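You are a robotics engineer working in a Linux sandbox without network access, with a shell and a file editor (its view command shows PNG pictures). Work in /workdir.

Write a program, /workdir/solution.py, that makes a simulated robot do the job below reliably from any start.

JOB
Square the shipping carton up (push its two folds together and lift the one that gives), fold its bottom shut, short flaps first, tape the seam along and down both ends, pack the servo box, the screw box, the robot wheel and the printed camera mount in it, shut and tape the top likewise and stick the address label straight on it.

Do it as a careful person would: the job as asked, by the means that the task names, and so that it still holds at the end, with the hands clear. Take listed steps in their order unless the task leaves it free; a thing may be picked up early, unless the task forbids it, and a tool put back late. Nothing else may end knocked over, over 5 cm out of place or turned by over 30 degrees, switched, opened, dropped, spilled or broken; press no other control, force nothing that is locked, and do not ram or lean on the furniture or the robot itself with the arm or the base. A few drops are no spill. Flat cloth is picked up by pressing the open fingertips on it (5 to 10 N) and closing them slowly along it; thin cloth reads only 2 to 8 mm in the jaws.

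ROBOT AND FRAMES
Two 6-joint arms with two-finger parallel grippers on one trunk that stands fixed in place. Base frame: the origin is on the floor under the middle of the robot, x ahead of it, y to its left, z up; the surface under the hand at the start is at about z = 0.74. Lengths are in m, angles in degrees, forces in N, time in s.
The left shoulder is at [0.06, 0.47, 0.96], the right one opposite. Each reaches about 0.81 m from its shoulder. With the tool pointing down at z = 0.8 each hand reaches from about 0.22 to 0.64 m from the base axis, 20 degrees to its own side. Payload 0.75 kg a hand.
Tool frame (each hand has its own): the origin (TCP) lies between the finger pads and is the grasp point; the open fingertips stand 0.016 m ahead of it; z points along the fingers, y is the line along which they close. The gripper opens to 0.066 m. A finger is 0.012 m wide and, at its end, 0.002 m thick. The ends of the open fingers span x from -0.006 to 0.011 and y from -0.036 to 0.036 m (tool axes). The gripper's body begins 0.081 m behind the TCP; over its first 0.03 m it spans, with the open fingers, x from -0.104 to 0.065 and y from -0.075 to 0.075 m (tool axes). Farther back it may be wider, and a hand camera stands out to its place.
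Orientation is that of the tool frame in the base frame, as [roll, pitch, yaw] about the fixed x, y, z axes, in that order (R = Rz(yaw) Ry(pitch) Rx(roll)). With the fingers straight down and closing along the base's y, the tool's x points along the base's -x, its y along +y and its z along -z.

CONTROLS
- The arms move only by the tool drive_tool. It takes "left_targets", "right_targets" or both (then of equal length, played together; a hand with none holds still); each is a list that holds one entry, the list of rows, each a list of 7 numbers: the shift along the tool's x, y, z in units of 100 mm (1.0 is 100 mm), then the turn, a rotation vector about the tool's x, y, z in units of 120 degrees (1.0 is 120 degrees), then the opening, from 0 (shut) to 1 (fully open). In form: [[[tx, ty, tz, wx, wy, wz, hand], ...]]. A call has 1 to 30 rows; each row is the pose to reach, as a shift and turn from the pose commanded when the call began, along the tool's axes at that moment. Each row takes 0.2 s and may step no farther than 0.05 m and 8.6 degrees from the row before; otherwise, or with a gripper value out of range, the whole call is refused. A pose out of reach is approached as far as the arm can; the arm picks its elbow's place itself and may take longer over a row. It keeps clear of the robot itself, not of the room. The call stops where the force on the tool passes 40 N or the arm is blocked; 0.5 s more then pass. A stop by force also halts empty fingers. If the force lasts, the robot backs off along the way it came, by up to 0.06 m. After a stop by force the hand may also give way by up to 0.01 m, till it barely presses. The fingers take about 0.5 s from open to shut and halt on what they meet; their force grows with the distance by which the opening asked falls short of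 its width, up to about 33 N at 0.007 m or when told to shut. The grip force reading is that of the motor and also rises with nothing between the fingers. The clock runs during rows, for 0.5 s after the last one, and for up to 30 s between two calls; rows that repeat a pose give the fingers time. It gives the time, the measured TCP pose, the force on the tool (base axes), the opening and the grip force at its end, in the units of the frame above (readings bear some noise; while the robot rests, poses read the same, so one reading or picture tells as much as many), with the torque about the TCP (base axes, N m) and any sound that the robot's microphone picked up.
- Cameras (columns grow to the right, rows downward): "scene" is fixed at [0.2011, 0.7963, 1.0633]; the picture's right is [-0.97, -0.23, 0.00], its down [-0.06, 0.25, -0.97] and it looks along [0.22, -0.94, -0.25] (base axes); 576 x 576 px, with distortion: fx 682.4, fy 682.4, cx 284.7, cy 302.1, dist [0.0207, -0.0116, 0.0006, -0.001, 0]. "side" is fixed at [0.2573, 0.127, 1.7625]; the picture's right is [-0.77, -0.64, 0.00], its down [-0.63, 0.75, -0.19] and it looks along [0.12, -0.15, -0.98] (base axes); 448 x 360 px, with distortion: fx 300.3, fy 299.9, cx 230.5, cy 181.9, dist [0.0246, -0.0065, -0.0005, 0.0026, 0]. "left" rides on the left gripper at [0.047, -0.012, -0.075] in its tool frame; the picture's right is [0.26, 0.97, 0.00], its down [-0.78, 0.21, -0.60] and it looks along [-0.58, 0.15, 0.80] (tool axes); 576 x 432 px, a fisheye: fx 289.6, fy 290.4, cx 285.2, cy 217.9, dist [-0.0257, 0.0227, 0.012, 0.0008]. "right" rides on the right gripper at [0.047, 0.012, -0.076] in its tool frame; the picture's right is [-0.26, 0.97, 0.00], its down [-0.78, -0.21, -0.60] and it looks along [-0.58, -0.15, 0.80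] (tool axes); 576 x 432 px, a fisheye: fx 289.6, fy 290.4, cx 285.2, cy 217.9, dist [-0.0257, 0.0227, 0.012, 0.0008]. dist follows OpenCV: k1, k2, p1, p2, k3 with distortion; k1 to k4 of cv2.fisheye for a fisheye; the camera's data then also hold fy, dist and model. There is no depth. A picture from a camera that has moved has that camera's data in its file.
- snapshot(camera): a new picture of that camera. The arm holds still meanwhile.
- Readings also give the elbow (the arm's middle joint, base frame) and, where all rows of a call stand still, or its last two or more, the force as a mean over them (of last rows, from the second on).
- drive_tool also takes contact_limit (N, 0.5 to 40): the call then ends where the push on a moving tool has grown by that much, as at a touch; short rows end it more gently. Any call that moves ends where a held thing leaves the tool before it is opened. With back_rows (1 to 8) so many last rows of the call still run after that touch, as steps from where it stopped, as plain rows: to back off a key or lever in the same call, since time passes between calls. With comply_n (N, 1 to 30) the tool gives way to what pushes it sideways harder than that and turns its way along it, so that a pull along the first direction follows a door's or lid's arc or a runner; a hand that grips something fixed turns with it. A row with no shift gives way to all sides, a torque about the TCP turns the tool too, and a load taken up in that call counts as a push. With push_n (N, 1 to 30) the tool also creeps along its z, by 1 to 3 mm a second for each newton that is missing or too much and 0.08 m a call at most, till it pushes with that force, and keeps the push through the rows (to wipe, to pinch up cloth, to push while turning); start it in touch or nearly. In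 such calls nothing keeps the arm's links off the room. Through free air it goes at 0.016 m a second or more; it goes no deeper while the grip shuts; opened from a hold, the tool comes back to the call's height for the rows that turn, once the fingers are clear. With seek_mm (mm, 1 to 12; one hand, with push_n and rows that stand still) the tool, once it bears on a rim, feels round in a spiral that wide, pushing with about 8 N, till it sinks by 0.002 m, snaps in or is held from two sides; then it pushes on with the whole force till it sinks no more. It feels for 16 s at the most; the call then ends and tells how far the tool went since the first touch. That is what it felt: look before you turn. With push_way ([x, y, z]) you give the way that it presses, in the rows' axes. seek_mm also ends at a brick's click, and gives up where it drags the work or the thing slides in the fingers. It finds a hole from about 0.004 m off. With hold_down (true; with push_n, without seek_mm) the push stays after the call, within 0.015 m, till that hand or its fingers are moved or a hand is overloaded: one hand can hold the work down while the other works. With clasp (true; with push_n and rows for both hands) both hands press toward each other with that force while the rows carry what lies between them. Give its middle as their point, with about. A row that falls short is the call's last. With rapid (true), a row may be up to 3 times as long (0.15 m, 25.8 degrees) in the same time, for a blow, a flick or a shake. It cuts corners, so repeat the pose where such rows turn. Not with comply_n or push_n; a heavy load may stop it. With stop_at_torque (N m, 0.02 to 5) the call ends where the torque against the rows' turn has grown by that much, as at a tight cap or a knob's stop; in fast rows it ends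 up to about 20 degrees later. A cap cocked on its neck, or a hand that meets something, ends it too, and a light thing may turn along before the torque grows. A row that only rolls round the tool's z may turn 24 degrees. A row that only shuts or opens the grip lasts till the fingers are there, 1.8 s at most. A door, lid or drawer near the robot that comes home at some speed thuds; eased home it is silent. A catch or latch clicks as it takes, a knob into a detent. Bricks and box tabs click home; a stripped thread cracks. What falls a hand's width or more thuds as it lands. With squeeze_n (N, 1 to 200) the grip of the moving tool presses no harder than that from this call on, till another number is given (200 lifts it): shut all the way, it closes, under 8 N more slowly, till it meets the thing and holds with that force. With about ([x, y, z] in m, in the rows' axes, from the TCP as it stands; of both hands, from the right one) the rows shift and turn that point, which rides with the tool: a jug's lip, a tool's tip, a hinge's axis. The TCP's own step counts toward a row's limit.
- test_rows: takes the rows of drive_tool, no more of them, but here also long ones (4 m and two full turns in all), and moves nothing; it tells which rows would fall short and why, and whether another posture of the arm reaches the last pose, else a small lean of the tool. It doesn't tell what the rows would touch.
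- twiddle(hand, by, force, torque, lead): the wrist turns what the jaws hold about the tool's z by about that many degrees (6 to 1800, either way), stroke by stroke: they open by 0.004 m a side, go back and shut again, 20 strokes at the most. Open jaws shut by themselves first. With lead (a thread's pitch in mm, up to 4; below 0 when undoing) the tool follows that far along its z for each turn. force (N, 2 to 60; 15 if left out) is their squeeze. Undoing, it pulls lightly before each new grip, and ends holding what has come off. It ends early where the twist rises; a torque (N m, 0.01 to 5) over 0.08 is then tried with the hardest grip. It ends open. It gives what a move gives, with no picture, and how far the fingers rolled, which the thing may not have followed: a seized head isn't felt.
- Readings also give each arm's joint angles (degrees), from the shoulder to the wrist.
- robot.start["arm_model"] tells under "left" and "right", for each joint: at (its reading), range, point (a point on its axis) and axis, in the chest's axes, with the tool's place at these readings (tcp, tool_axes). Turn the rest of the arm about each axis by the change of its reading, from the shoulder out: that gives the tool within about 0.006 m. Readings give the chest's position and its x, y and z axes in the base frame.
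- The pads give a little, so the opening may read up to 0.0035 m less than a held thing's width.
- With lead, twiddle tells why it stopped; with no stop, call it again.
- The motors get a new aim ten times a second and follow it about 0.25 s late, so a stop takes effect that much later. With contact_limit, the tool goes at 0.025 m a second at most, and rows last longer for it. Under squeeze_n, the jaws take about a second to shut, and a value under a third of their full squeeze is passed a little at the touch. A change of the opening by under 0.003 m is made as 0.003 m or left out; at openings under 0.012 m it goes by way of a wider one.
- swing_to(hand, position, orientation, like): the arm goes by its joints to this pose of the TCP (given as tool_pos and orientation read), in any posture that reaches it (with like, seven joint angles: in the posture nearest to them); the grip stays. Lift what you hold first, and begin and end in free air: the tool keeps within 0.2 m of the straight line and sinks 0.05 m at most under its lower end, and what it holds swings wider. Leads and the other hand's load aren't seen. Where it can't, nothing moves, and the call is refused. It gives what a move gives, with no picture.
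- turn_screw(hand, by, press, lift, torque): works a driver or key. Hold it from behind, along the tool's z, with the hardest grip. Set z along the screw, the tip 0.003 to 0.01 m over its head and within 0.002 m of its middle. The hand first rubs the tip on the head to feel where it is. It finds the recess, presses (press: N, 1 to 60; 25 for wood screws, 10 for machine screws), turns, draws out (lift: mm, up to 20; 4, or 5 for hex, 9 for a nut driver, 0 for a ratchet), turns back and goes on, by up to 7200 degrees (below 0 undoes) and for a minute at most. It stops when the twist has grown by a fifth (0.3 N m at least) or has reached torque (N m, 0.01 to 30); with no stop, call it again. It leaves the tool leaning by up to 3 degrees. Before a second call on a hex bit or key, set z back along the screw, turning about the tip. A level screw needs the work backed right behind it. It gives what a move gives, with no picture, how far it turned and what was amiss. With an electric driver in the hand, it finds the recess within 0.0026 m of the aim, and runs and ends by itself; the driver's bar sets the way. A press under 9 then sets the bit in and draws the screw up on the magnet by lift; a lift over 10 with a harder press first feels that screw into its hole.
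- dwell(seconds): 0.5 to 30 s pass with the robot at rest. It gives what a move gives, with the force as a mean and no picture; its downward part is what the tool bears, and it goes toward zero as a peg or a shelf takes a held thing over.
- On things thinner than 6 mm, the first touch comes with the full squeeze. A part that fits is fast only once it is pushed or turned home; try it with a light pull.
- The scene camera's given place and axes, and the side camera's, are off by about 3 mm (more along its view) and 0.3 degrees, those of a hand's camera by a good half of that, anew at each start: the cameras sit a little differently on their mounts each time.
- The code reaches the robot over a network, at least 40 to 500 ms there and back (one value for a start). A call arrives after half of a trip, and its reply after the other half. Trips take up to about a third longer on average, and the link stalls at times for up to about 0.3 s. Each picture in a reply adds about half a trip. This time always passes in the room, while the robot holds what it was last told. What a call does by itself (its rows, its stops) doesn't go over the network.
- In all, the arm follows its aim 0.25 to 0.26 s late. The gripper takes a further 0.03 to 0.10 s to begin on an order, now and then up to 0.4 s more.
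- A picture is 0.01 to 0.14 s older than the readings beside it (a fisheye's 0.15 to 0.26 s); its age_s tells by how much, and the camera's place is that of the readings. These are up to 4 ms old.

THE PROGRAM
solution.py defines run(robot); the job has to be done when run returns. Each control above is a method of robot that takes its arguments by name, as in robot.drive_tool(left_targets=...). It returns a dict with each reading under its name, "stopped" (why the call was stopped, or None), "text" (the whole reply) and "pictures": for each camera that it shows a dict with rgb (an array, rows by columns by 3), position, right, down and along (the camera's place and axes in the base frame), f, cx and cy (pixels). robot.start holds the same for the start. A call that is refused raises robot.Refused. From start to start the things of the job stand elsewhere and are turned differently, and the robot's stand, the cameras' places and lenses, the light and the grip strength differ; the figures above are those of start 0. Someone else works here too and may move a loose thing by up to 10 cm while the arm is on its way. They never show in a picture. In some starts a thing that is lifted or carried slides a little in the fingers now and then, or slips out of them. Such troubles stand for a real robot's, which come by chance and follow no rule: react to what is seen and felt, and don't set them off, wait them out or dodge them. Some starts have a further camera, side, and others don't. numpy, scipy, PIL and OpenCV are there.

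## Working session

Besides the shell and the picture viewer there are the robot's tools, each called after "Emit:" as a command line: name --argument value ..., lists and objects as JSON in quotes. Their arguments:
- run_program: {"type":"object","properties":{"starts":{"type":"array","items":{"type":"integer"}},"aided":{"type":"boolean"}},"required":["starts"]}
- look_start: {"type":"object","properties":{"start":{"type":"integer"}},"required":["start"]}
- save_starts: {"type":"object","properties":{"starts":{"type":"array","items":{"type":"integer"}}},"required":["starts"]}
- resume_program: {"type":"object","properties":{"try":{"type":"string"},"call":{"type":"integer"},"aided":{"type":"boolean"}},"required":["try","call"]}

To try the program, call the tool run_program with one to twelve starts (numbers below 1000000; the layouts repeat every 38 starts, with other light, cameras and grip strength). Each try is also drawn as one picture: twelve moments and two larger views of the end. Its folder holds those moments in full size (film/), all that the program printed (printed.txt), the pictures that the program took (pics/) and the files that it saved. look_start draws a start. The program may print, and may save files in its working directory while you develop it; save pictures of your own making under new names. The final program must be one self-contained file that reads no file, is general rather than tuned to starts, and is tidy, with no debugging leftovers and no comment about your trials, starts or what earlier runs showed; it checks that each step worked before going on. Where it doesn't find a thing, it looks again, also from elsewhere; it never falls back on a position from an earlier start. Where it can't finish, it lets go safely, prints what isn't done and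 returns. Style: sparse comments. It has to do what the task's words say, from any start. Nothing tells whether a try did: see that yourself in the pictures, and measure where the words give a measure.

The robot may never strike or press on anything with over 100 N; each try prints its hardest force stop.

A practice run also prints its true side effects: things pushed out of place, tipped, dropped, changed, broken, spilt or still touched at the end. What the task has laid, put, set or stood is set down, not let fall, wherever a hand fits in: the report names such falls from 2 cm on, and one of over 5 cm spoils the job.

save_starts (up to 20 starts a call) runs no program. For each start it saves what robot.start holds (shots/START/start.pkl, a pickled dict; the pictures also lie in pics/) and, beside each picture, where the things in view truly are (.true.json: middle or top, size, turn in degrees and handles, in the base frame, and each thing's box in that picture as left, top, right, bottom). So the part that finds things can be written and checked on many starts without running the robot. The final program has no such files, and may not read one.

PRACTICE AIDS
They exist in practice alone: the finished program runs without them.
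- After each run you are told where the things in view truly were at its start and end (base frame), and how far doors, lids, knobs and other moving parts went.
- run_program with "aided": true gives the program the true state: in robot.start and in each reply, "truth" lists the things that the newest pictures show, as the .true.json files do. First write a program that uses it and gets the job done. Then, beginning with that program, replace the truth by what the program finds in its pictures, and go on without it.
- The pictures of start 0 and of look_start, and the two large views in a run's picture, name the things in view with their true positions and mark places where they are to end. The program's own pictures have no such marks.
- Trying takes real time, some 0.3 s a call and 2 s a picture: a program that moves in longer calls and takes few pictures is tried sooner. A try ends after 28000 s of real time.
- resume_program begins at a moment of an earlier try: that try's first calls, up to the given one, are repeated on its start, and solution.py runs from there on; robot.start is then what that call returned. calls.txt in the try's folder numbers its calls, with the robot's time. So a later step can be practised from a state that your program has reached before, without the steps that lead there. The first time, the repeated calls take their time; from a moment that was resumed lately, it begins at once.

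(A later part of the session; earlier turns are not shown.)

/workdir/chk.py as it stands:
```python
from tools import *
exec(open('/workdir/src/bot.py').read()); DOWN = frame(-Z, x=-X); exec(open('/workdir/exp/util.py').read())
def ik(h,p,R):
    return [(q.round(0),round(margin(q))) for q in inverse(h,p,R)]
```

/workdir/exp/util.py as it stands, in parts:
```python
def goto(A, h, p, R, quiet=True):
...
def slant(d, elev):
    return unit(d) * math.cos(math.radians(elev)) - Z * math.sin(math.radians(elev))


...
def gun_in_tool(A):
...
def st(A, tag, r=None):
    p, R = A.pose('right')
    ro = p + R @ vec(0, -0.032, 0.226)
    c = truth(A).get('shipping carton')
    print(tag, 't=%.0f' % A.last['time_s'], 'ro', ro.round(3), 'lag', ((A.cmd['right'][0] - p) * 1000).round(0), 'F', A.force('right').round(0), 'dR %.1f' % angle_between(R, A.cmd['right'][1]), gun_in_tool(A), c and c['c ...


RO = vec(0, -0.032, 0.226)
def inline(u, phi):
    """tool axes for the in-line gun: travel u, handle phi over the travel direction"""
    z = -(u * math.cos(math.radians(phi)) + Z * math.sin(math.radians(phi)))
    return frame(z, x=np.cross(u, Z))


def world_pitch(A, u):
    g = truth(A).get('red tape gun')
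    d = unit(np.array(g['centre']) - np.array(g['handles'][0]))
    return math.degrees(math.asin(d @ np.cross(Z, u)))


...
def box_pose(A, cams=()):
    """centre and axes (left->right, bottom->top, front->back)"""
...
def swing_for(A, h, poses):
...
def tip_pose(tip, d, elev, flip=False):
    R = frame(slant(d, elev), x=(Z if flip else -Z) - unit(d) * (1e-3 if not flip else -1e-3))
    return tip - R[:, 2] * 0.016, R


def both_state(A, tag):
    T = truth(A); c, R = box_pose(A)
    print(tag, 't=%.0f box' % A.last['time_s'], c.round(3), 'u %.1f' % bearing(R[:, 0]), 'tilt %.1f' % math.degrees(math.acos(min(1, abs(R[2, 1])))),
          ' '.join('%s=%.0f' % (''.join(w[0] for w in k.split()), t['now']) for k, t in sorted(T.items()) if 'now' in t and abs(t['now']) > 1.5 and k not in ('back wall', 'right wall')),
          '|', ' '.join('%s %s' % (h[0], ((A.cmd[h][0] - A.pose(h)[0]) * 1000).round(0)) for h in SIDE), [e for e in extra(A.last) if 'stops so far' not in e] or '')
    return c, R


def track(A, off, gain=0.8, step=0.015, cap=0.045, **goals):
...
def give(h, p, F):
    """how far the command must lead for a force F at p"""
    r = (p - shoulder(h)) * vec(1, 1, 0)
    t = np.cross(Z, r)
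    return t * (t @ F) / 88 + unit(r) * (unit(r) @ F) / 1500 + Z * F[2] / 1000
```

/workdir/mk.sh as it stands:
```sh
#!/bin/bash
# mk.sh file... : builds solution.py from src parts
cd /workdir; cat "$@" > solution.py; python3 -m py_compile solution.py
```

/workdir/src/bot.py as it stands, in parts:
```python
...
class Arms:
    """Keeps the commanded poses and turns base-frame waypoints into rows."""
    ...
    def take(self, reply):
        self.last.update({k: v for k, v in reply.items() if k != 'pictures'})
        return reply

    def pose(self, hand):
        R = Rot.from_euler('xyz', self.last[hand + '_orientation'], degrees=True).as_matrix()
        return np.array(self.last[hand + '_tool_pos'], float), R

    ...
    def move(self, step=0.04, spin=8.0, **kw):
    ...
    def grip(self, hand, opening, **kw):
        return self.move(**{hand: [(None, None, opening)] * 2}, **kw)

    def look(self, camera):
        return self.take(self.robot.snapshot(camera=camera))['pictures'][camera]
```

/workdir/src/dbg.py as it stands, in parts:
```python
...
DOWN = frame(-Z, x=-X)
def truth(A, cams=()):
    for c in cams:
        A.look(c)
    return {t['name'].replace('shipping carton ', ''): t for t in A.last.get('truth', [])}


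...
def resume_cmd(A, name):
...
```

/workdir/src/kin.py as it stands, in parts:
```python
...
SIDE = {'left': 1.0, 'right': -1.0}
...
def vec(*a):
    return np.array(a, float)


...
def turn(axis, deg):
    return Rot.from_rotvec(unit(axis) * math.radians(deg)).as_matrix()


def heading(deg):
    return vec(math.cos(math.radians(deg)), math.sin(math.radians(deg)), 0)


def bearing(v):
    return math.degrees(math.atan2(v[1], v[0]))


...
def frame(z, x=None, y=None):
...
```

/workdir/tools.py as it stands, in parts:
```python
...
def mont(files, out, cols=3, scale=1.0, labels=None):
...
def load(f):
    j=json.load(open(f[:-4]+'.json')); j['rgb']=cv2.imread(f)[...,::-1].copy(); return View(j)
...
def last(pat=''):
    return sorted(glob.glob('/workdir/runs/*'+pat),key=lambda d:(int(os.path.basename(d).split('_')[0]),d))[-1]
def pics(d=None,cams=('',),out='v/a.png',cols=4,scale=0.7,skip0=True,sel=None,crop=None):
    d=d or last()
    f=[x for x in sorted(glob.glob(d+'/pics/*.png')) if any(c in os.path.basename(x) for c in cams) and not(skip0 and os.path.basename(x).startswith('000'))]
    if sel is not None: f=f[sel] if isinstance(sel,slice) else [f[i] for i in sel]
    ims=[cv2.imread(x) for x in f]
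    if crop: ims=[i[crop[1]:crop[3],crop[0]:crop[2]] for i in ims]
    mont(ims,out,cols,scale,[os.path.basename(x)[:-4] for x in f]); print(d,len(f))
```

```bash
cd /workdir; cat >> exp/util.py <<'EOF'


def pick_gun(A):
    goto(A, 'right', vec(0.45, -0.42, 0.98), DOWN)
    T = truth(A, ['right'])
    g = np.array(T['red tape gun']['centre']); G = turn(Z, T['red tape gun']['yaw'])
    TR = frame(slant(X, 75), x=-X); Tp = vec(-0.085, -0.018, 0.0)
    p, R = g + G @ Tp, G @ TR
    A.move(right=[(p + 0.07 * Z, R, 0.7)])
    A.move(right=[(p + 0.003 * Z, R)], step=0.02)
    A.grip('right', 0)
    a = G[:, 0]
    A.move(right=[(p + 0.23 * ((1 - math.cos(math.radians(th))) * a * 0.5 + math.sin(math.radians(th)) * Z) + 0.01 * Z, R) for th in (15, 30, 45, 60, 75)], step=0.02)
    p1 = A.cmd['right'][0] + 0.05 * Z
    A.move(right=[(p1, R), (p1, G @ DOWN)])
    for sq in (20, 12, 8):
        A.grip('right', 0, squeeze_n=sq); A.take(A.robot.dwell(seconds=1))
    A.grip('right', 0, squeeze_n=200); print(gun_in_tool(A), A.last['right_gripper_force'])
EOF
cat > exp/e17.py <<'EOF'


def run(robot):
    A = Arms(robot)
    resume_cmd(A, '031_start1')
    c, R = box_pose(A, ['side']); u = heading(bearing(R[:, 0])); w = np.cross(Z, u); top = vec(c[0], c[1], 0.74 + 0.18)
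    def long(h, off, hh):
        d = u * SIDE[h]; s = w * SIDE[h]
        return tip_pose(top + d * 0.0 - s * (0.078 - off + 0.035) + hh * Z, d, 45 if h == 'left' else 55) + (1,)
    swing_for(A, 'right', [long('right', -0.03, 0.12), long('right', -0.03, 0.05), long('right', 0.05, 0)])
    off = {h: 0.012 * Z for h in SIDE}
    for k in ((-0.03, 0.10), (-0.03, 0.05), (-0.02, 0.05)):
        track(A, off, step=0.04 if k[1] > 0.06 else 0.02, **{h: long(h, *k) for h in SIDE})
    ff = {h: 0 * Z for h in SIDE}
    for a, r0, tau in ((5, 0.052, 0.15), (18, 0.052, 0.22), (30, 0.05, 0.33), (42, 0.048, 0.42), (55, 0.045, 0.44), (68, 0.042, 0.35), (82, 0.04, 0.4), (92, 0.04, 0.5)):
        t = math.radians(a)
        goals = {h: long(h, r0 * math.sin(t), r0 * math.cos(t)) for h in SIDE}
        for h in SIDE:
            new = give(h, goals[h][0], tau / r0 * (w * SIDE[h] * math.cos(t) - Z * math.sin(t)))
            off[h] = off[h] + new - ff[h]; ff[h] = new
        track(A, off, gain=0.5, cap=0.06, **goals); both_state(A, 'a %d' % a)
        print('      err', [((A.pose(h)[0] - goals[h][0]) @ np.column_stack([u, w, Z]) * 1000).round(0) for h in SIDE])
    A.look('scene')
    A.take(robot.dwell(seconds=8)); both_state(A, 'held')
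    for k in ((0.04, 0.03), (0.025, 0.06), (0.0, 0.10)):
        A.move(step=0.02, **{h: [(long(h, *k)[0] + 0.015 * Z,)] for h in SIDE}); both_state(A, 'free')
    A.move(left=[(A.cmd['left'][0] - 0.1 * u + 0.02 * Z,)], right=[(A.cmd['right'][0] + 0.12 * u + 0.02 * Z,)])
    A.look('scene')
    pick_gun(A)
    c, R = box_pose(A, ['side']); u = heading(bearing(R[:, 0])); w = np.cross(Z, u); top = vec(c[0], c[1], 0.74 + 0.18)
    off = {'left': 0.012 * Z}
    for hh in (0.08, 0.06, 0.04, 0.02, 0.005, -0.002, -0.002):
        goal = tip_pose(top - 0.075 * u + hh * Z, u, 45) + (1,)
        track(A, off, gain=0.7, left=goal); both_state(A, 'straddle %.3f' % hh)
    A.look('scene'); A.look('left')
EOF
./mk.sh src/kin.py src/bot.py src/cam.py src/dbg.py exp/util.py exp/e17.py
```

```text
(no output)
```

Emit:
resume_program --try "031_start1" --call 136 --aided true

```text
start 1: the program ran to its end; ended at 225 s after 44 calls; force stops 0; side effects: order back bottom is still touched; order front bottom is still touched; tape gun is still touched; picture: runs/033_start1/film.png
truly, at the start (base frame, m): shipping carton middle [0.392, -0.043, 0.742], turned -77.0 degrees; servo box middle [0.318, 0.176, 0.754], turned -115.0 degrees; shipping carton inside top [0.349, -0.053, 0.818], turned -77.0 degrees; screw box middle [0.414, 0.184, 0.756], turned -37.0 degrees; robot wheel middle [0.418, 0.288, 0.751], turned 68.0 degrees; printed camera mount middle [0.33, 0.297, 0.757], turned 37.0 degrees; address label middle [0.592, 0.253, 0.815], turned -87.0 degrees; shipping carton left bottom flap middle [0.303, -0.032, 0.748], turned to 0.0 degrees (shut 90.0, open 0.0); shipping carton front bottom flap middle [0.305, -0.062, 0.742], turned to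 0.0 degrees (shut 90.0, open 0.0); shipping carton left wall middle [0.385, -0.013, 0.748], turned to 2.0 degrees (shut 90.0, open 0.0); shipping carton back bottom flap middle [0.339, -0.208, 0.751], turned to 0.0 degrees (shut 90.0, open 0.0); shipping carton back wall middle [0.425, -0.189, 0.751], turned to 178.0 degrees (shut 90.0, open 0.0); shipping carton right bottom flap middle [0.349, -0.237, 0.744], turned to -0.0 degrees (shut 90.0, open 0.0); shipping carton left top flap middle [0.468, 0.005, 0.748], turned to 0.0 degrees (shut 90.0, open 0.0); shipping carton front top flap middle [0.479, -0.023, 0.742], turned to 0.0 degrees (shut 90.0, open 0.0); shipping carton back top flap middle [0.512, -0.169, 0.751], turned to 0.0 degrees (shut 90.0, open 0.0)
truly, at the end (base frame, m): shipping carton middle [0.308, -0.16, 0.866], turned -86.0 degrees; servo box middle [0.318, 0.176, 0.754], turned -115.0 degrees; shipping carton inside top [0.384, -0.154, 0.911], turned -86.0 degrees; screw box middle [0.414, 0.184, 0.756], turned -37.0 degrees; robot wheel middle [0.418, 0.288, 0.751], turned 68.0 degrees; printed camera mount middle [0.33, 0.297, 0.757], turned 37.0 degrees; address label middle [0.592, 0.253, 0.815], turned -87.0 degrees; shipping carton left bottom flap middle [0.379, -0.086, 0.912], turned to 91.1 degrees (shut 90.0, open 0.0); shipping carton left wall middle [0.376, -0.048, 0.866], turned to 90.1 degrees (shut 90.0, open 0.0); shipping carton back bottom flap middle [0.423, -0.151, 0.917], turned to 90.2 degrees (shut 90.0, open 0.0); shipping carton front bottom flap middle [0.346, -0.157, 0.918], turned to 88.3 degrees (shut 90.0, open 0.0); red tape gun middle [0.507, -0.412, 0.941], turned -47.0 degrees; shipping carton back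 wall middle [0.461, -0.148, 0.866], turned to 89.9 degrees (shut 90.0, open 0.0); shipping carton left top flap middle [0.376, -0.048, 0.782], turned to 0.0 degrees (shut 90.0, open 0.0); shipping carton right bottom flap middle [0.39, -0.223, 0.913], turned to 90.5 degrees (shut 90.0, open 0.0); shipping carton back top flap middle [0.46, -0.148, 0.778], turned to 1.3 degrees (shut 90.0, open 0.0)
truly, parts that move: shipping carton left bottom flap turns from 90 (shut) to 0 (open) degrees: 0 at the start, 0 to 91.2 on the way, 91.1 at the end; shipping carton front bottom flap turns from 90 (shut) to 0 (open) degrees: 0 at the start, -1.4 to 90.3 on the way, 88.3 at the end; shipping carton left wall turns from 90 (shut) to 0 (open) degrees: 2 at the start, 2 to 92.4 on the way, 90.1 at the end; shipping carton back bottom flap turns from 90 (shut) to 0 (open) degrees: 0 at the start, -0.3 to 90.4 on the way, 90.2 at the end; shipping carton back wall turns from 90 (shut) to 0 (open) degrees: 178 at the start, 87.6 to 178 on the way, 89.9 at the end; shipping carton right bottom flap turns from 90 (shut) to 0 (open) degrees: -0 at the start, -0 to 90.5 on the way, 90.5 at the end; shipping carton left top flap turns from 90 (shut) to 0 (open) degrees: 0 at the start, 0 to 0 on the way, 0 at the end; shipping carton front top flap turns from 90 (shut) to 0 (open) degrees: 0 at the start, -3 to 1.4 on the way, 1.4 at the end
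 22.   5.] 
      err [array([ 1., -1.,  0.]), array([5., 2., 6.])]
a 55 t=178 box [ 0.388 -0.153  0.866] u -84.6 tilt 0.1 bbf=73 btf=5 fbf=54 lbf=91 lw=92 rbf=90 | l [30. 14.  5.] r [-18.  20.   7.] 
      err [array([2., 3., 4.]), array([ 1., -0., -1.])]
a 68 t=179 box [ 0.386 -0.151  0.866] u -84.4 tilt 0.0 bbf=79 btf=3 fbf=68 lbf=91 lw=92 rbf=90 | l [15.  9.  4.] r [-12.  14.   2.] 
      err [array([2., 4., 4.]), array([-4., -2.,  5.])]
a 82 t=180 box [ 0.387 -0.151  0.866] u -84.5 tilt 0.0 bbf=90 btf=3 fbf=82 lbf=91 lw=92 rbf=90 | l [3. 5. 1.] r [-8. 10. -4.] 
      err [array([0., 6., 3.]), array([-5., -2.,  6.])]
a 92 t=181 box [ 0.39  -0.151  0.866] u -84.6 tilt 0.0 bbf=90 btf=5 fbf=90 ftf=-3 lbf=91 lw=92 rbf=90 | l [-5.  4. -3.] r [ -8.   7. -17.] 
      err [array([2., 2., 2.]), array([-4.,  2., 13.])]
held t=190 box [ 0.39  -0.151  0.866] u -84.3 tilt 0.1 bbf=90 btf=6 fbf=90 ftf=-3 lbf=91 lw=92 rbf=90 | l [-5.  4. -3.] r [ -9.   7. -17.] 
free t=191 box [ 0.385 -0.154  0.866] u -85.5 tilt 0.0 bbf=70 fbf=66 lbf=91 lw=90 rbf=90 | l [ 4.  1. 25.] r [ 2.  1. 18.] 
free t=192 box [ 0.385 -0.154  0.866] u -85.5 tilt 0.0 bbf=53 fbf=53 lbf=91 lw=90 rbf=90 | l [-3. -1. 43.] r [ 3. -1.  8.] 
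free t=194 box [ 0.385 -0.154  0.866] u -85.5 tilt 0.0 bbf=53 fbf=53 lbf=91 lw=90 rbf=90 | l [-3.  1. 42.] r [ 2. -0.  9.] 
[swing] t=197.2
   r p=[ 0.4494 -0.418   0.9689] lag=[ 0.6 -2.  11.1] dR=1.8 F=[ 9.5  1.8 -0.4] gap=0.0660 q=[ 7.4  9.7 95.2  0.4 76.9  7.1]
   stops so far: 1, the hardest at 40 N
h [-6. -0.  6.] pitch -5.2 roll -3.6 28.5
straddle 0.080 t=219 box [ 0.384 -0.154  0.866] u -85.5 tilt 0.5 bbf=53 fbf=53 lbf=91 lw=90 rbf=90 | l [-1. -1. 18.] r [ 3. -1. 10.] 
straddle 0.060 t=220 box [ 0.384 -0.154  0.866] u -85.5 tilt 0.5 bbf=53 fbf=53 lbf=91 lw=90 rbf=90 | l [-2. -1. 12.] r [ 2. -1. 10.] 
straddle 0.040 t=221 box [ 0.384 -0.154  0.866] u -85.5 tilt 0.5 bbf=53 fbf=53 lbf=91 lw=90 rbf=90 | l [-3. -1. 13.] r [ 2. -1. 10.] 
straddle 0.020 t=222 box [ 0.384 -0.154  0.866] u -85.5 tilt 0.6 bbf=58 fbf=62 lbf=91 lw=90 rbf=90 | l [-4. -1.  7.] r [ 2. -1. 10.] 
straddle 0.005 t=223 box [ 0.384 -0.154  0.866] u -85.5 tilt 0.6 bbf=74 fbf=76 lbf=91 lw=90 rbf=90 | l [-6.  0.  2.] r [ 2. -1. 10.] 
straddle -0.002 t=224 box [ 0.384 -0.154  0.866] u -85.5 tilt 0.6 bbf=85 fbf=84 lbf=91 lw=90 rbf=90 | l [-7.  1. -2.] r [ 2. -1. 10.] 
straddle -0.002 t=224 box [ 0.384 -0.154  0.866] u -85.5 tilt 0.6 bbf=90 fbf=88 lbf=91 lw=90 rbf=90 | l [-6.  2. -3.] r [ 2. -1. 10.]
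```

```bash
cd /workdir
tail -3 runs/033_start1/calls.txt; python -c "
from chk import *
u=heading(-85.5); top=vec(0.384,-0.154,0.931)
for phi in (30,45,60,75,90):
  for s in (-0.11,-0.02,0.11):
    R=inline(u,phi); print(phi,s,ik('right',top+s*u-R@RO,R))
pics('runs/033_start1',['scene','left'],out='v/a.png',cols=2,scale=1.0,sel=slice(-2,None))
"
```

```text
178 224.3 s drive_tool
179 224.5 s snapshot
180 224.7 s snapshot
30 -0.11 [(array([ 12.,   1., 106.,  63.,  75., -11.]), 51), (array([  12.,    1.,  106., -117.,  -75.,  169.]), 6)]
30 -0.02 [(array([ -3.,   1., 106.,  59.,  88., -18.]), 38), (array([  -3.,    1.,  106., -121.,  -88.,  162.]), 13)]
30 0.11 [(array([-22.,   8.,  97.,  53., 104., -27.]), 22), (array([ -22.,    8.,   97., -127., -104.,  153.]), 1)]
45 -0.11 [(array([24.,  2., 89., 43., 76., 13.]), 50), (array([  24.,    2.,   89., -137.,  -76., -167.]), 8)]
45 -0.02 [(array([10., -2., 93., 45., 85.,  3.]), 41), (array([  10.,   -2.,   93., -135.,  -85., -177.]), -2)]
45 0.11 [(array([-11.,   0.,  91.,  44., 100., -12.]), 26), (array([ -11.,    0.,   91., -136., -100.,  168.]), 5)]
60 -0.11 [(array([36., 11., 65., 25., 88., 34.]), 38), (array([  36.,   11.,   65., -155.,  -88., -146.]), 17)]
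60 -0.02 [(array([24.,  3., 76., 28., 90., 23.]), 36), (array([  24.,    3.,   76., -152.,  -90., -157.]), 15)]
60 0.11 [(array([  4.,  -1.,  81.,  30., 100.,   4.]), 26), (array([   4.,   -1.,   81., -150., -100., -176.]), -1)]
75 -0.11 []
75 -0.02 [(array([ 38.,  16.,  50.,  13., 105.,  38.]), 21), (array([  38.,   16.,   50., -167., -105., -142.]), 0)]
75 0.11 [(array([ 21.,   3.,  68.,  15., 104.,  20.]), 22), (array([  21.,    3.,   68., -165., -104., -160.]), 1)]
90 -0.11 []
90 -0.02 []
90 0.11 [(array([ 36.,  14.,  52.,   0., 114.,  31.]), 12), (array([  36.,   14.,   52., -180., -114., -149.]), -9)]
runs/033_start1 2
```

View /workdir/v/a.png

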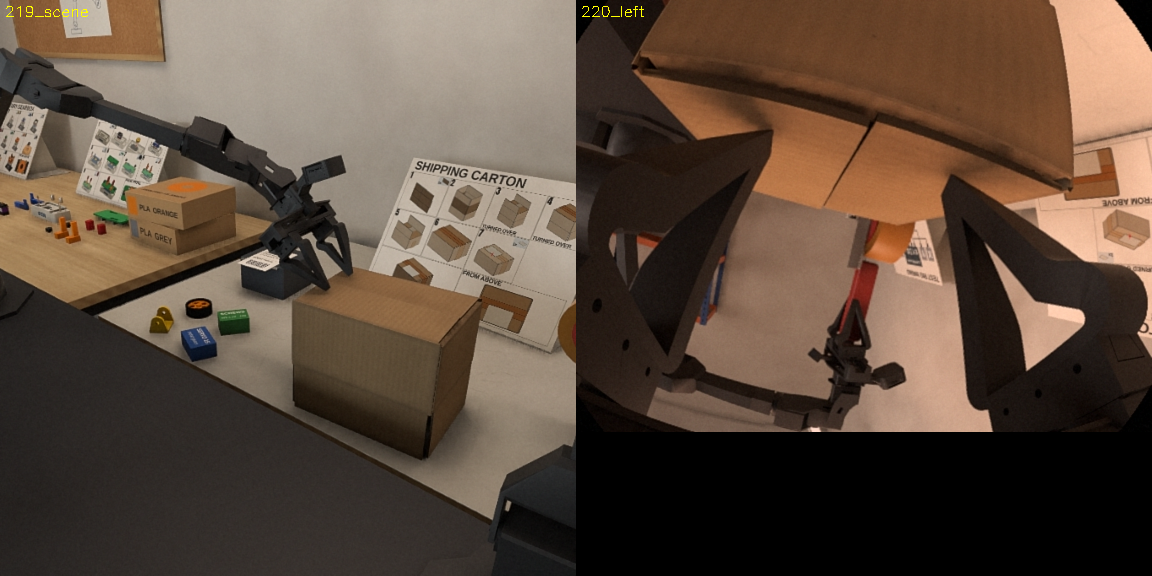

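```bash
cd /workdir; cat > exp/e18.py <<'EOF'


def run(robot):
    A = Arms(robot)
    resume_cmd(A, '033_start1')
    c, R = box_pose(A, ['side']); u = heading(bearing(R[:, 0])); w = np.cross(Z, u); top = vec(c[0], c[1], 0.919)
    def at(s, hh, phi=55):
        R = inline(u, phi)
        return (top + s * u + (hh + 0.012) * Z - R @ RO, R)
    A.move(right=[(A.cmd['right'][0] + 0.08 * Z,)])
    A.move(right=[at(0.1, 0.08), at(0.0, 0.05)], step=0.03); st(A, 'over')
    A.look('left'); A.look('right')
    print('pitch', world_pitch(A, u))
    off = {'right': 0.012 * Z}
    for hh in (0.03, 0.02, 0.01):
        track(A, off, right=at(0, hh)); st(A, 'h %.3f' % hh)
    A.look('left'); A.look('scene')
    for hh in (0.0, -0.008, -0.016):
        p, R = at(0, hh)
        A.move(right=[(p + off['right'], R)], step=0.01); st(A, 'h %.3f' % hh)
    A.look('left'); A.look('scene')
    for s in (0.03, 0.06, 0.09):
        p, R = at(s, hh)
        A.move(right=[(p + off['right'], R)], step=0.01); st(A, 's %.3f' % s); both_state(A, '')
        A.look('left'); A.look('scene')
    A.look('right')
EOF
./mk.sh src/kin.py src/bot.py src/cam.py src/dbg.py exp/util.py exp/e18.py
```

```text
(no output)
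```

Emit:
resume_program --try "033_start1" --call 178 --aided true

```text
start 1: the program ran to its end; ended at 240 s after 25 calls; force stops 0; side effects: order back bottom is still touched; order front bottom is still touched; tape gun is still touched; picture: runs/034_start1/film.png
truly, at the start (base frame, m): shipping carton middle [0.392, -0.043, 0.742], turned -77.0 degrees; servo box middle [0.318, 0.176, 0.754], turned -115.0 degrees; shipping carton inside top [0.349, -0.053, 0.818], turned -77.0 degrees; screw box middle [0.414, 0.184, 0.756], turned -37.0 degrees; robot wheel middle [0.418, 0.288, 0.751], turned 68.0 degrees; printed camera mount middle [0.33, 0.297, 0.757], turned 37.0 degrees; address label middle [0.592, 0.253, 0.815], turned -87.0 degrees; shipping carton left bottom flap middle [0.303, -0.032, 0.748], turned to 0.0 degrees (shut 90.0, open 0.0); shipping carton front bottom flap middle [0.305, -0.062, 0.742], turned to 0.0 degrees (shut 90.0, open 0.0); shipping carton left wall middle [0.385, -0.013, 0.748], turned to 2.0 degrees (shut 90.0, open 0.0); shipping carton back bottom flap middle [0.339, -0.208, 0.751], turned to 0.0 degrees (shut 90.0, open 0.0); shipping carton back wall middle [0.425, -0.189, 0.751], turned to 178.0 degrees (shut 90.0, open 0.0); shipping carton right bottom flap middle [0.349, -0.237, 0.744], turned to -0.0 degrees (shut 90.0, open 0.0); shipping carton left top flap middle [0.468, 0.005, 0.748], turned to 0.0 degrees (shut 90.0, open 0.0); shipping carton front top flap middle [0.479, -0.023, 0.742], turned to 0.0 degrees (shut 90.0, open 0.0); shipping carton back top flap middle [0.512, -0.169, 0.751], turned to 0.0 degrees (shut 90.0, open 0.0)
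truly, at the end (base frame, m): shipping carton middle [0.31, -0.16, 0.866], turned -86.0 degrees; servo box middle [0.318, 0.176, 0.754], turned -115.0 degrees; shipping carton inside top [0.386, -0.154, 0.911], turned -86.0 degrees; screw box middle [0.414, 0.184, 0.756], turned -37.0 degrees; robot wheel middle [0.418, 0.288, 0.751], turned 68.0 degrees; printed camera mount middle [0.33, 0.297, 0.757], turned 37.0 degrees; address label middle [0.592, 0.253, 0.815], turned -87.0 degrees; shipping carton left bottom flap middle [0.381, -0.085, 0.906], turned to 100.9 degrees (shut 90.0, open 0.0); shipping carton left wall middle [0.378, -0.048, 0.866], turned to 90.1 degrees (shut 90.0, open 0.0); shipping carton back bottom flap middle [0.425, -0.151, 0.916], turned to 91.0 degrees (shut 90.0, open 0.0); shipping carton front bottom flap middle [0.348, -0.157, 0.918], turned to 89.3 degrees (shut 90.0, open 0.0); red tape gun middle [0.401, -0.25, 1.066], turned 86.0 degrees; shipping carton back wall middle [0.463, -0.148, 0.866], turned to 89.9 degrees (shut 90.0, open 0.0); shipping carton left top flap middle [0.378, -0.048, 0.781], turned to 0.0 degrees (shut 90.0, open 0.0); shipping carton right bottom flap middle [0.391, -0.223, 0.906], turned to 100.2 degrees (shut 90.0, open 0.0); shipping carton front top flap middle [0.31, -0.16, 0.778], turned to 0.2 degrees (shut 90.0, open 0.0)
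truly, parts that move: shipping carton left bottom flap turns from 90 (shut) to 0 (open) degrees: 0 at the start, 0 to 100.9 on the way, 100.9 at the end; shipping carton front bottom flap turns from 90 (shut) to 0 (open) degrees: 0 at the start, -1.4 to 90.3 on the way, 89.3 at the end; shipping carton left wall turns from 90 (shut) to 0 (open) degrees: 2 at the start, 2 to 92.4 on the way, 90.1 at the end; shipping carton back bottom flap turns from 90 (shut) to 0 (open) degrees: 0 at the start, -0.3 to 91 on the way, 91 at the end; shipping carton back wall turns from 90 (shut) to 0 (open) degrees: 178 at the start, 87.6 to 178 on the way, 89.9 at the end; shipping carton right bottom flap turns from 90 (shut) to 0 (open) degrees: -0 at the start, -0 to 100.2 on the way, 100.2 at the end; shipping carton left top flap turns from 90 (shut) to 0 (open) degrees: 0 at the start, 0 to 0 on the way, 0 at the end; shipping carton front top flap turns from 90 (shut) to 0 (open) degrees: 0 at the start, -3 to 1.4 on the way, 0.2 at the end
over t=228 ro [ 0.382 -0.16   0.965] lag [-5.  1. 14.] F [9. 1. 2.] dR 2.4 h [-7. -2. 12.] pitch -4.6 roll -3.6 [0.308, -0.16, 0.866] 
pitch 3.5606958494850107
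h 0.030 t=229 ro [ 0.383 -0.159  0.956] lag [-6.  1. 15.] F [11.  2.  4.] dR 2.6 h [-7. -2. 12.] pitch -4.4 roll -4.0 [0.308, -0.16, 0.866] 
h 0.020 t=230 ro [ 0.382 -0.158  0.956] lag [-6.  3.  8.] F [10.  1.  6.] dR 1.5 h [-7. -3. 12.] pitch -4.1 roll -3.7 [0.308, -0.16, 0.866] 
h 0.010 t=231 ro [ 0.383 -0.151  0.954] lag [-3.  2. -2.] F [ 6. -1. 12.] dR 0.7 h [-6. -3. 11.] pitch -4.6 roll -2.4 [0.308, -0.16, 0.866] 
h 0.000 t=232 ro [ 0.384 -0.146  0.941] lag [-1. -2. -7.] F [ 4. -0. 15.] dR 1.5 h [-5. -4. 10.] pitch -5.6 roll 2.6 [0.308, -0.16, 0.866] 
h -0.008 t=233 ro [ 0.386 -0.142  0.94 ] lag [ -0.  -3. -13.] F [ 4. -1. 19.] dR 2.6 h [-5. -4. 11.] pitch -5.8 roll 3.1 [0.309, -0.16, 0.866] 
h -0.016 t=234 ro [ 0.388 -0.137  0.94 ] lag [ -0.  -4. -19.] F [ 4. -0. 23.] dR 3.6 h [-5. -5. 10.] pitch -5.4 roll 3.5 [0.31, -0.16, 0.866] 
s 0.030 t=236 ro [ 0.385 -0.158  0.935] lag [  3. -13. -14.] F [ 4.  3. 16.] dR 3.8 h [-6. -3. 10.] pitch -4.7 roll 4.8 [0.31, -0.16, 0.866] 
 t=236 box [ 0.386 -0.154  0.866] u -85.6 tilt 0.6 bbf=91 fbf=89 lbf=101 lw=90 rbf=100 | l [-5.  2. -2.] r [  3. -13. -14.] 
s 0.060 t=237 ro [ 0.387 -0.189  0.933] lag [  2. -13. -12.] F [ 3.  4. 16.] dR 3.6 h [-4. -3. 10.] pitch -5.1 roll 5.9 [0.31, -0.16, 0.866] 
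 t=237 box [ 0.386 -0.154  0.866] u -85.6 tilt 0.6 bbf=91 fbf=89 lbf=101 lw=90 rbf=100 | l [-5.  2. -2.] r [  2. -13. -12.] 
s 0.090 t=239 ro [ 0.39  -0.219  0.932] lag [  1. -13. -11.] F [ 2.  2. 14.] dR 3.7 h [-4. -3.  9.] pitch -5.2 roll 5.8 [0.31, -0.16, 0.866] 
 t=239 box [ 0.386 -0.154  0.866] u -85.5 tilt 0.6 bbf=91 fbf=89 lbf=101 lw=90 rbf=100 | l [-5.  2. -2.] r [  1. -13. -11.]
```

```bash
cd /workdir; python -c "
from chk import *
pics(None,['scene','left','right'],out='v/a.png',cols=4,scale=0.8)
"; cat $(ls -d runs/* | tail -1)/printed.txt
```

```text
/workdir/runs/034_start1 13
over t=228 ro [ 0.382 -0.16   0.965] lag [-5.  1. 14.] F [9. 1. 2.] dR 2.4 h [-7. -2. 12.] pitch -4.6 roll -3.6 [0.308, -0.16, 0.866] 
pitch 3.5606958494850107
h 0.030 t=229 ro [ 0.383 -0.159  0.956] lag [-6.  1. 15.] F [11.  2.  4.] dR 2.6 h [-7. -2. 12.] pitch -4.4 roll -4.0 [0.308, -0.16, 0.866] 
h 0.020 t=230 ro [ 0.382 -0.158  0.956] lag [-6.  3.  8.] F [10.  1.  6.] dR 1.5 h [-7. -3. 12.] pitch -4.1 roll -3.7 [0.308, -0.16, 0.866] 
h 0.010 t=231 ro [ 0.383 -0.151  0.954] lag [-3.  2. -2.] F [ 6. -1. 12.] dR 0.7 h [-6. -3. 11.] pitch -4.6 roll -2.4 [0.308, -0.16, 0.866] 
h 0.000 t=232 ro [ 0.384 -0.146  0.941] lag [-1. -2. -7.] F [ 4. -0. 15.] dR 1.5 h [-5. -4. 10.] pitch -5.6 roll 2.6 [0.308, -0.16, 0.866] 
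h -0.008 t=233 ro [ 0.386 -0.142  0.94 ] lag [ -0.  -3. -13.] F [ 4. -1. 19.] dR 2.6 h [-5. -4. 11.] pitch -5.8 roll 3.1 [0.309, -0.16, 0.866] 
h -0.016 t=234 ro [ 0.388 -0.137  0.94 ] lag [ -0.  -4. -19.] F [ 4. -0. 23.] dR 3.6 h [-5. -5. 10.] pitch -5.4 roll 3.5 [0.31, -0.16, 0.866] 
s 0.030 t=236 ro [ 0.385 -0.158  0.935] lag [  3. -13. -14.] F [ 4.  3. 16.] dR 3.8 h [-6. -3. 10.] pitch -4.7 roll 4.8 [0.31, -0.16, 0.866] 
 t=236 box [ 0.386 -0.154  0.866] u -85.6 tilt 0.6 bbf=91 fbf=89 lbf=101 lw=90 rbf=100 | l [-5.  2. -2.] r [  3. -13. -14.] 
s 0.060 t=237 ro [ 0.387 -0.189  0.933] lag [  2. -13. -12.] F [ 3.  4. 16.] dR 3.6 h [-4. -3. 10.] pitch -5.1 roll 5.9 [0.31, -0.16, 0.866] 
 t=237 box [ 0.386 -0.154  0.866] u -85.6 tilt 0.6 bbf=91 fbf=89 lbf=101 lw=90 rbf=100 | l [-5.  2. -2.] r [  2. -13. -12.] 
s 0.090 t=239 ro [ 0.39  -0.219  0.932] lag [  1. -13. -11.] F [ 2.  2. 14.] dR 3.7 h [-4. -3.  9.] pitch -5.2 roll 5.8 [0.31, -0.16, 0.866] 
 t=239 box [ 0.386 -0.154  0.866] u -85.5 tilt 0.6 bbf=91 fbf=89 lbf=101 lw=90 rbf=100 | l [-5.  2. -2.] r [  1. -13. -11.] 
```

View /workdir/v/a.png

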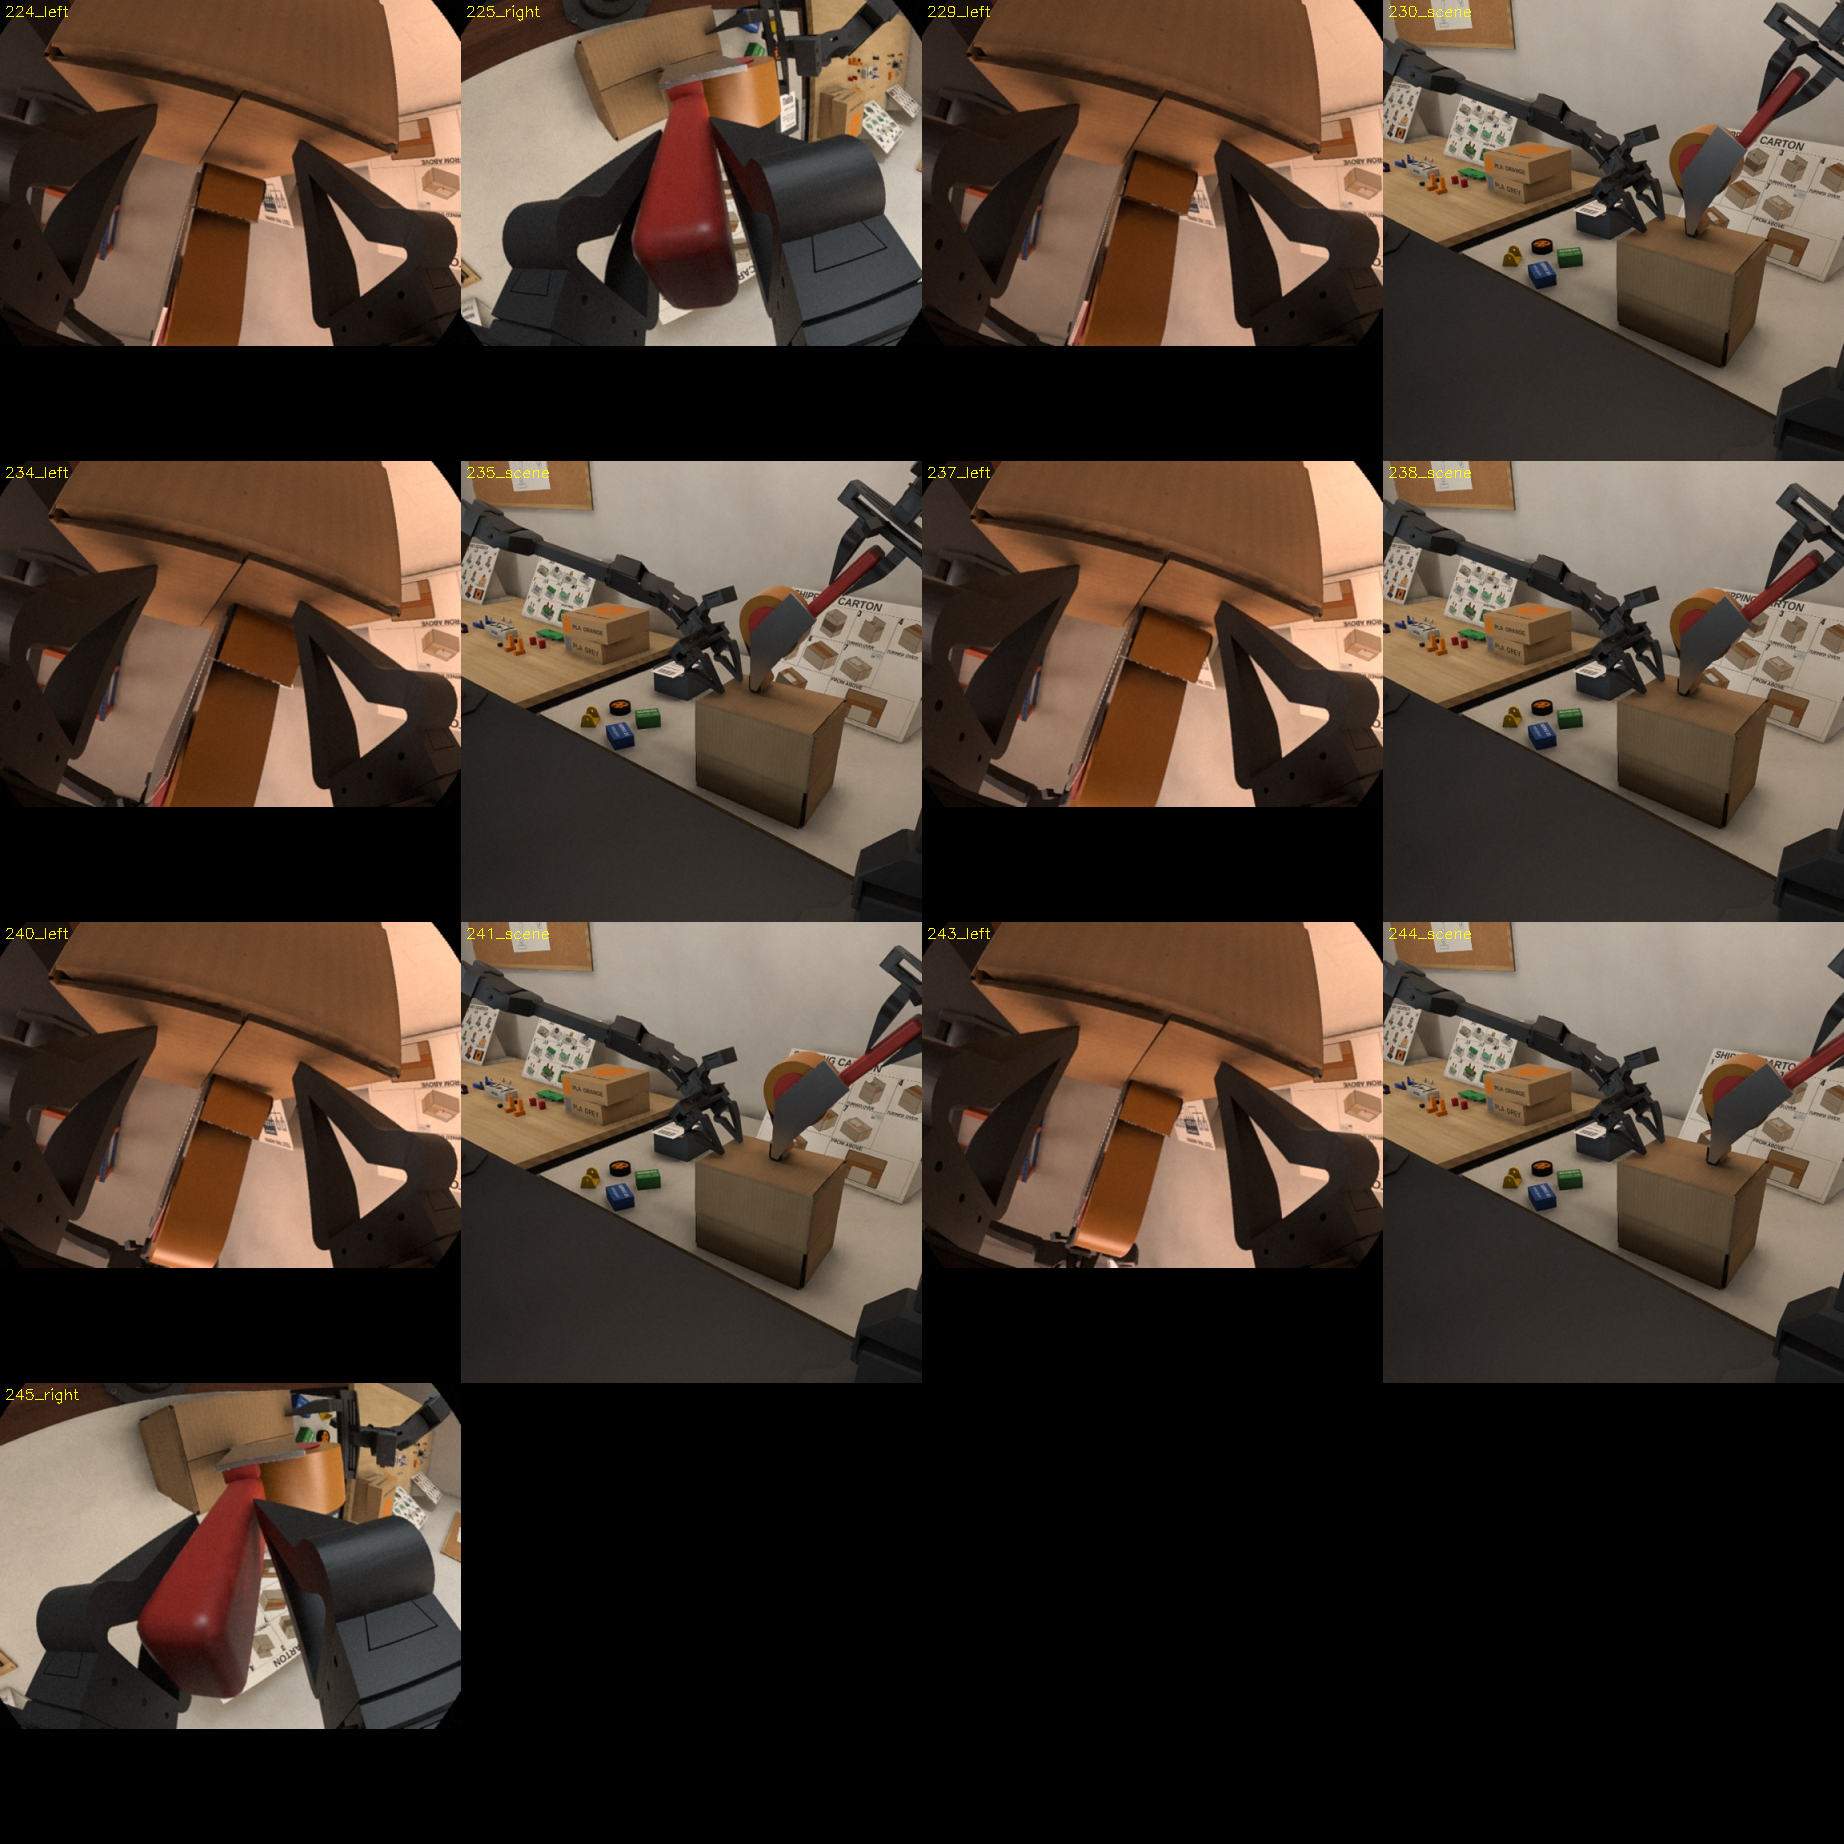

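```bash
cd /workdir; python -c "
import json
j=json.load(open('shots/1/pics/000_side.true.json')) if __import__('os').path.exists('shots/1/pics/000_side.true.json') else None
for t in (j if isinstance(j,list) else j.get('things',j)):
    if 'gun' in t['name']: print(t)
from chk import *
a=cv2.imread('runs/034_start1/pics/234_left.png')[120:380,200:460]
b=cv2.imread('runs/034_start1/pics/243_left.png')[120:380,200:460]
c=cv2.imread('runs/034_start1/pics/244_scene.png')[120:380,300:560]
mont([a,b,c],'v/a.png',3,2.5)
"; ls runs/034_start1 runs/034_start1/film
```

```text
runs/034_start1:
calls.txt
cmds.jsonl
film
film.png
pics
printed.txt
solution.py

runs/034_start1/film:
00_165s.png
01_175s.png
02_190s.png
03_200s.png
04_212s.png
05_224s.png
06_231s.png
07_234s.png
08_236s.png
09_238s.png
10_239s.png
11_240s.png
```

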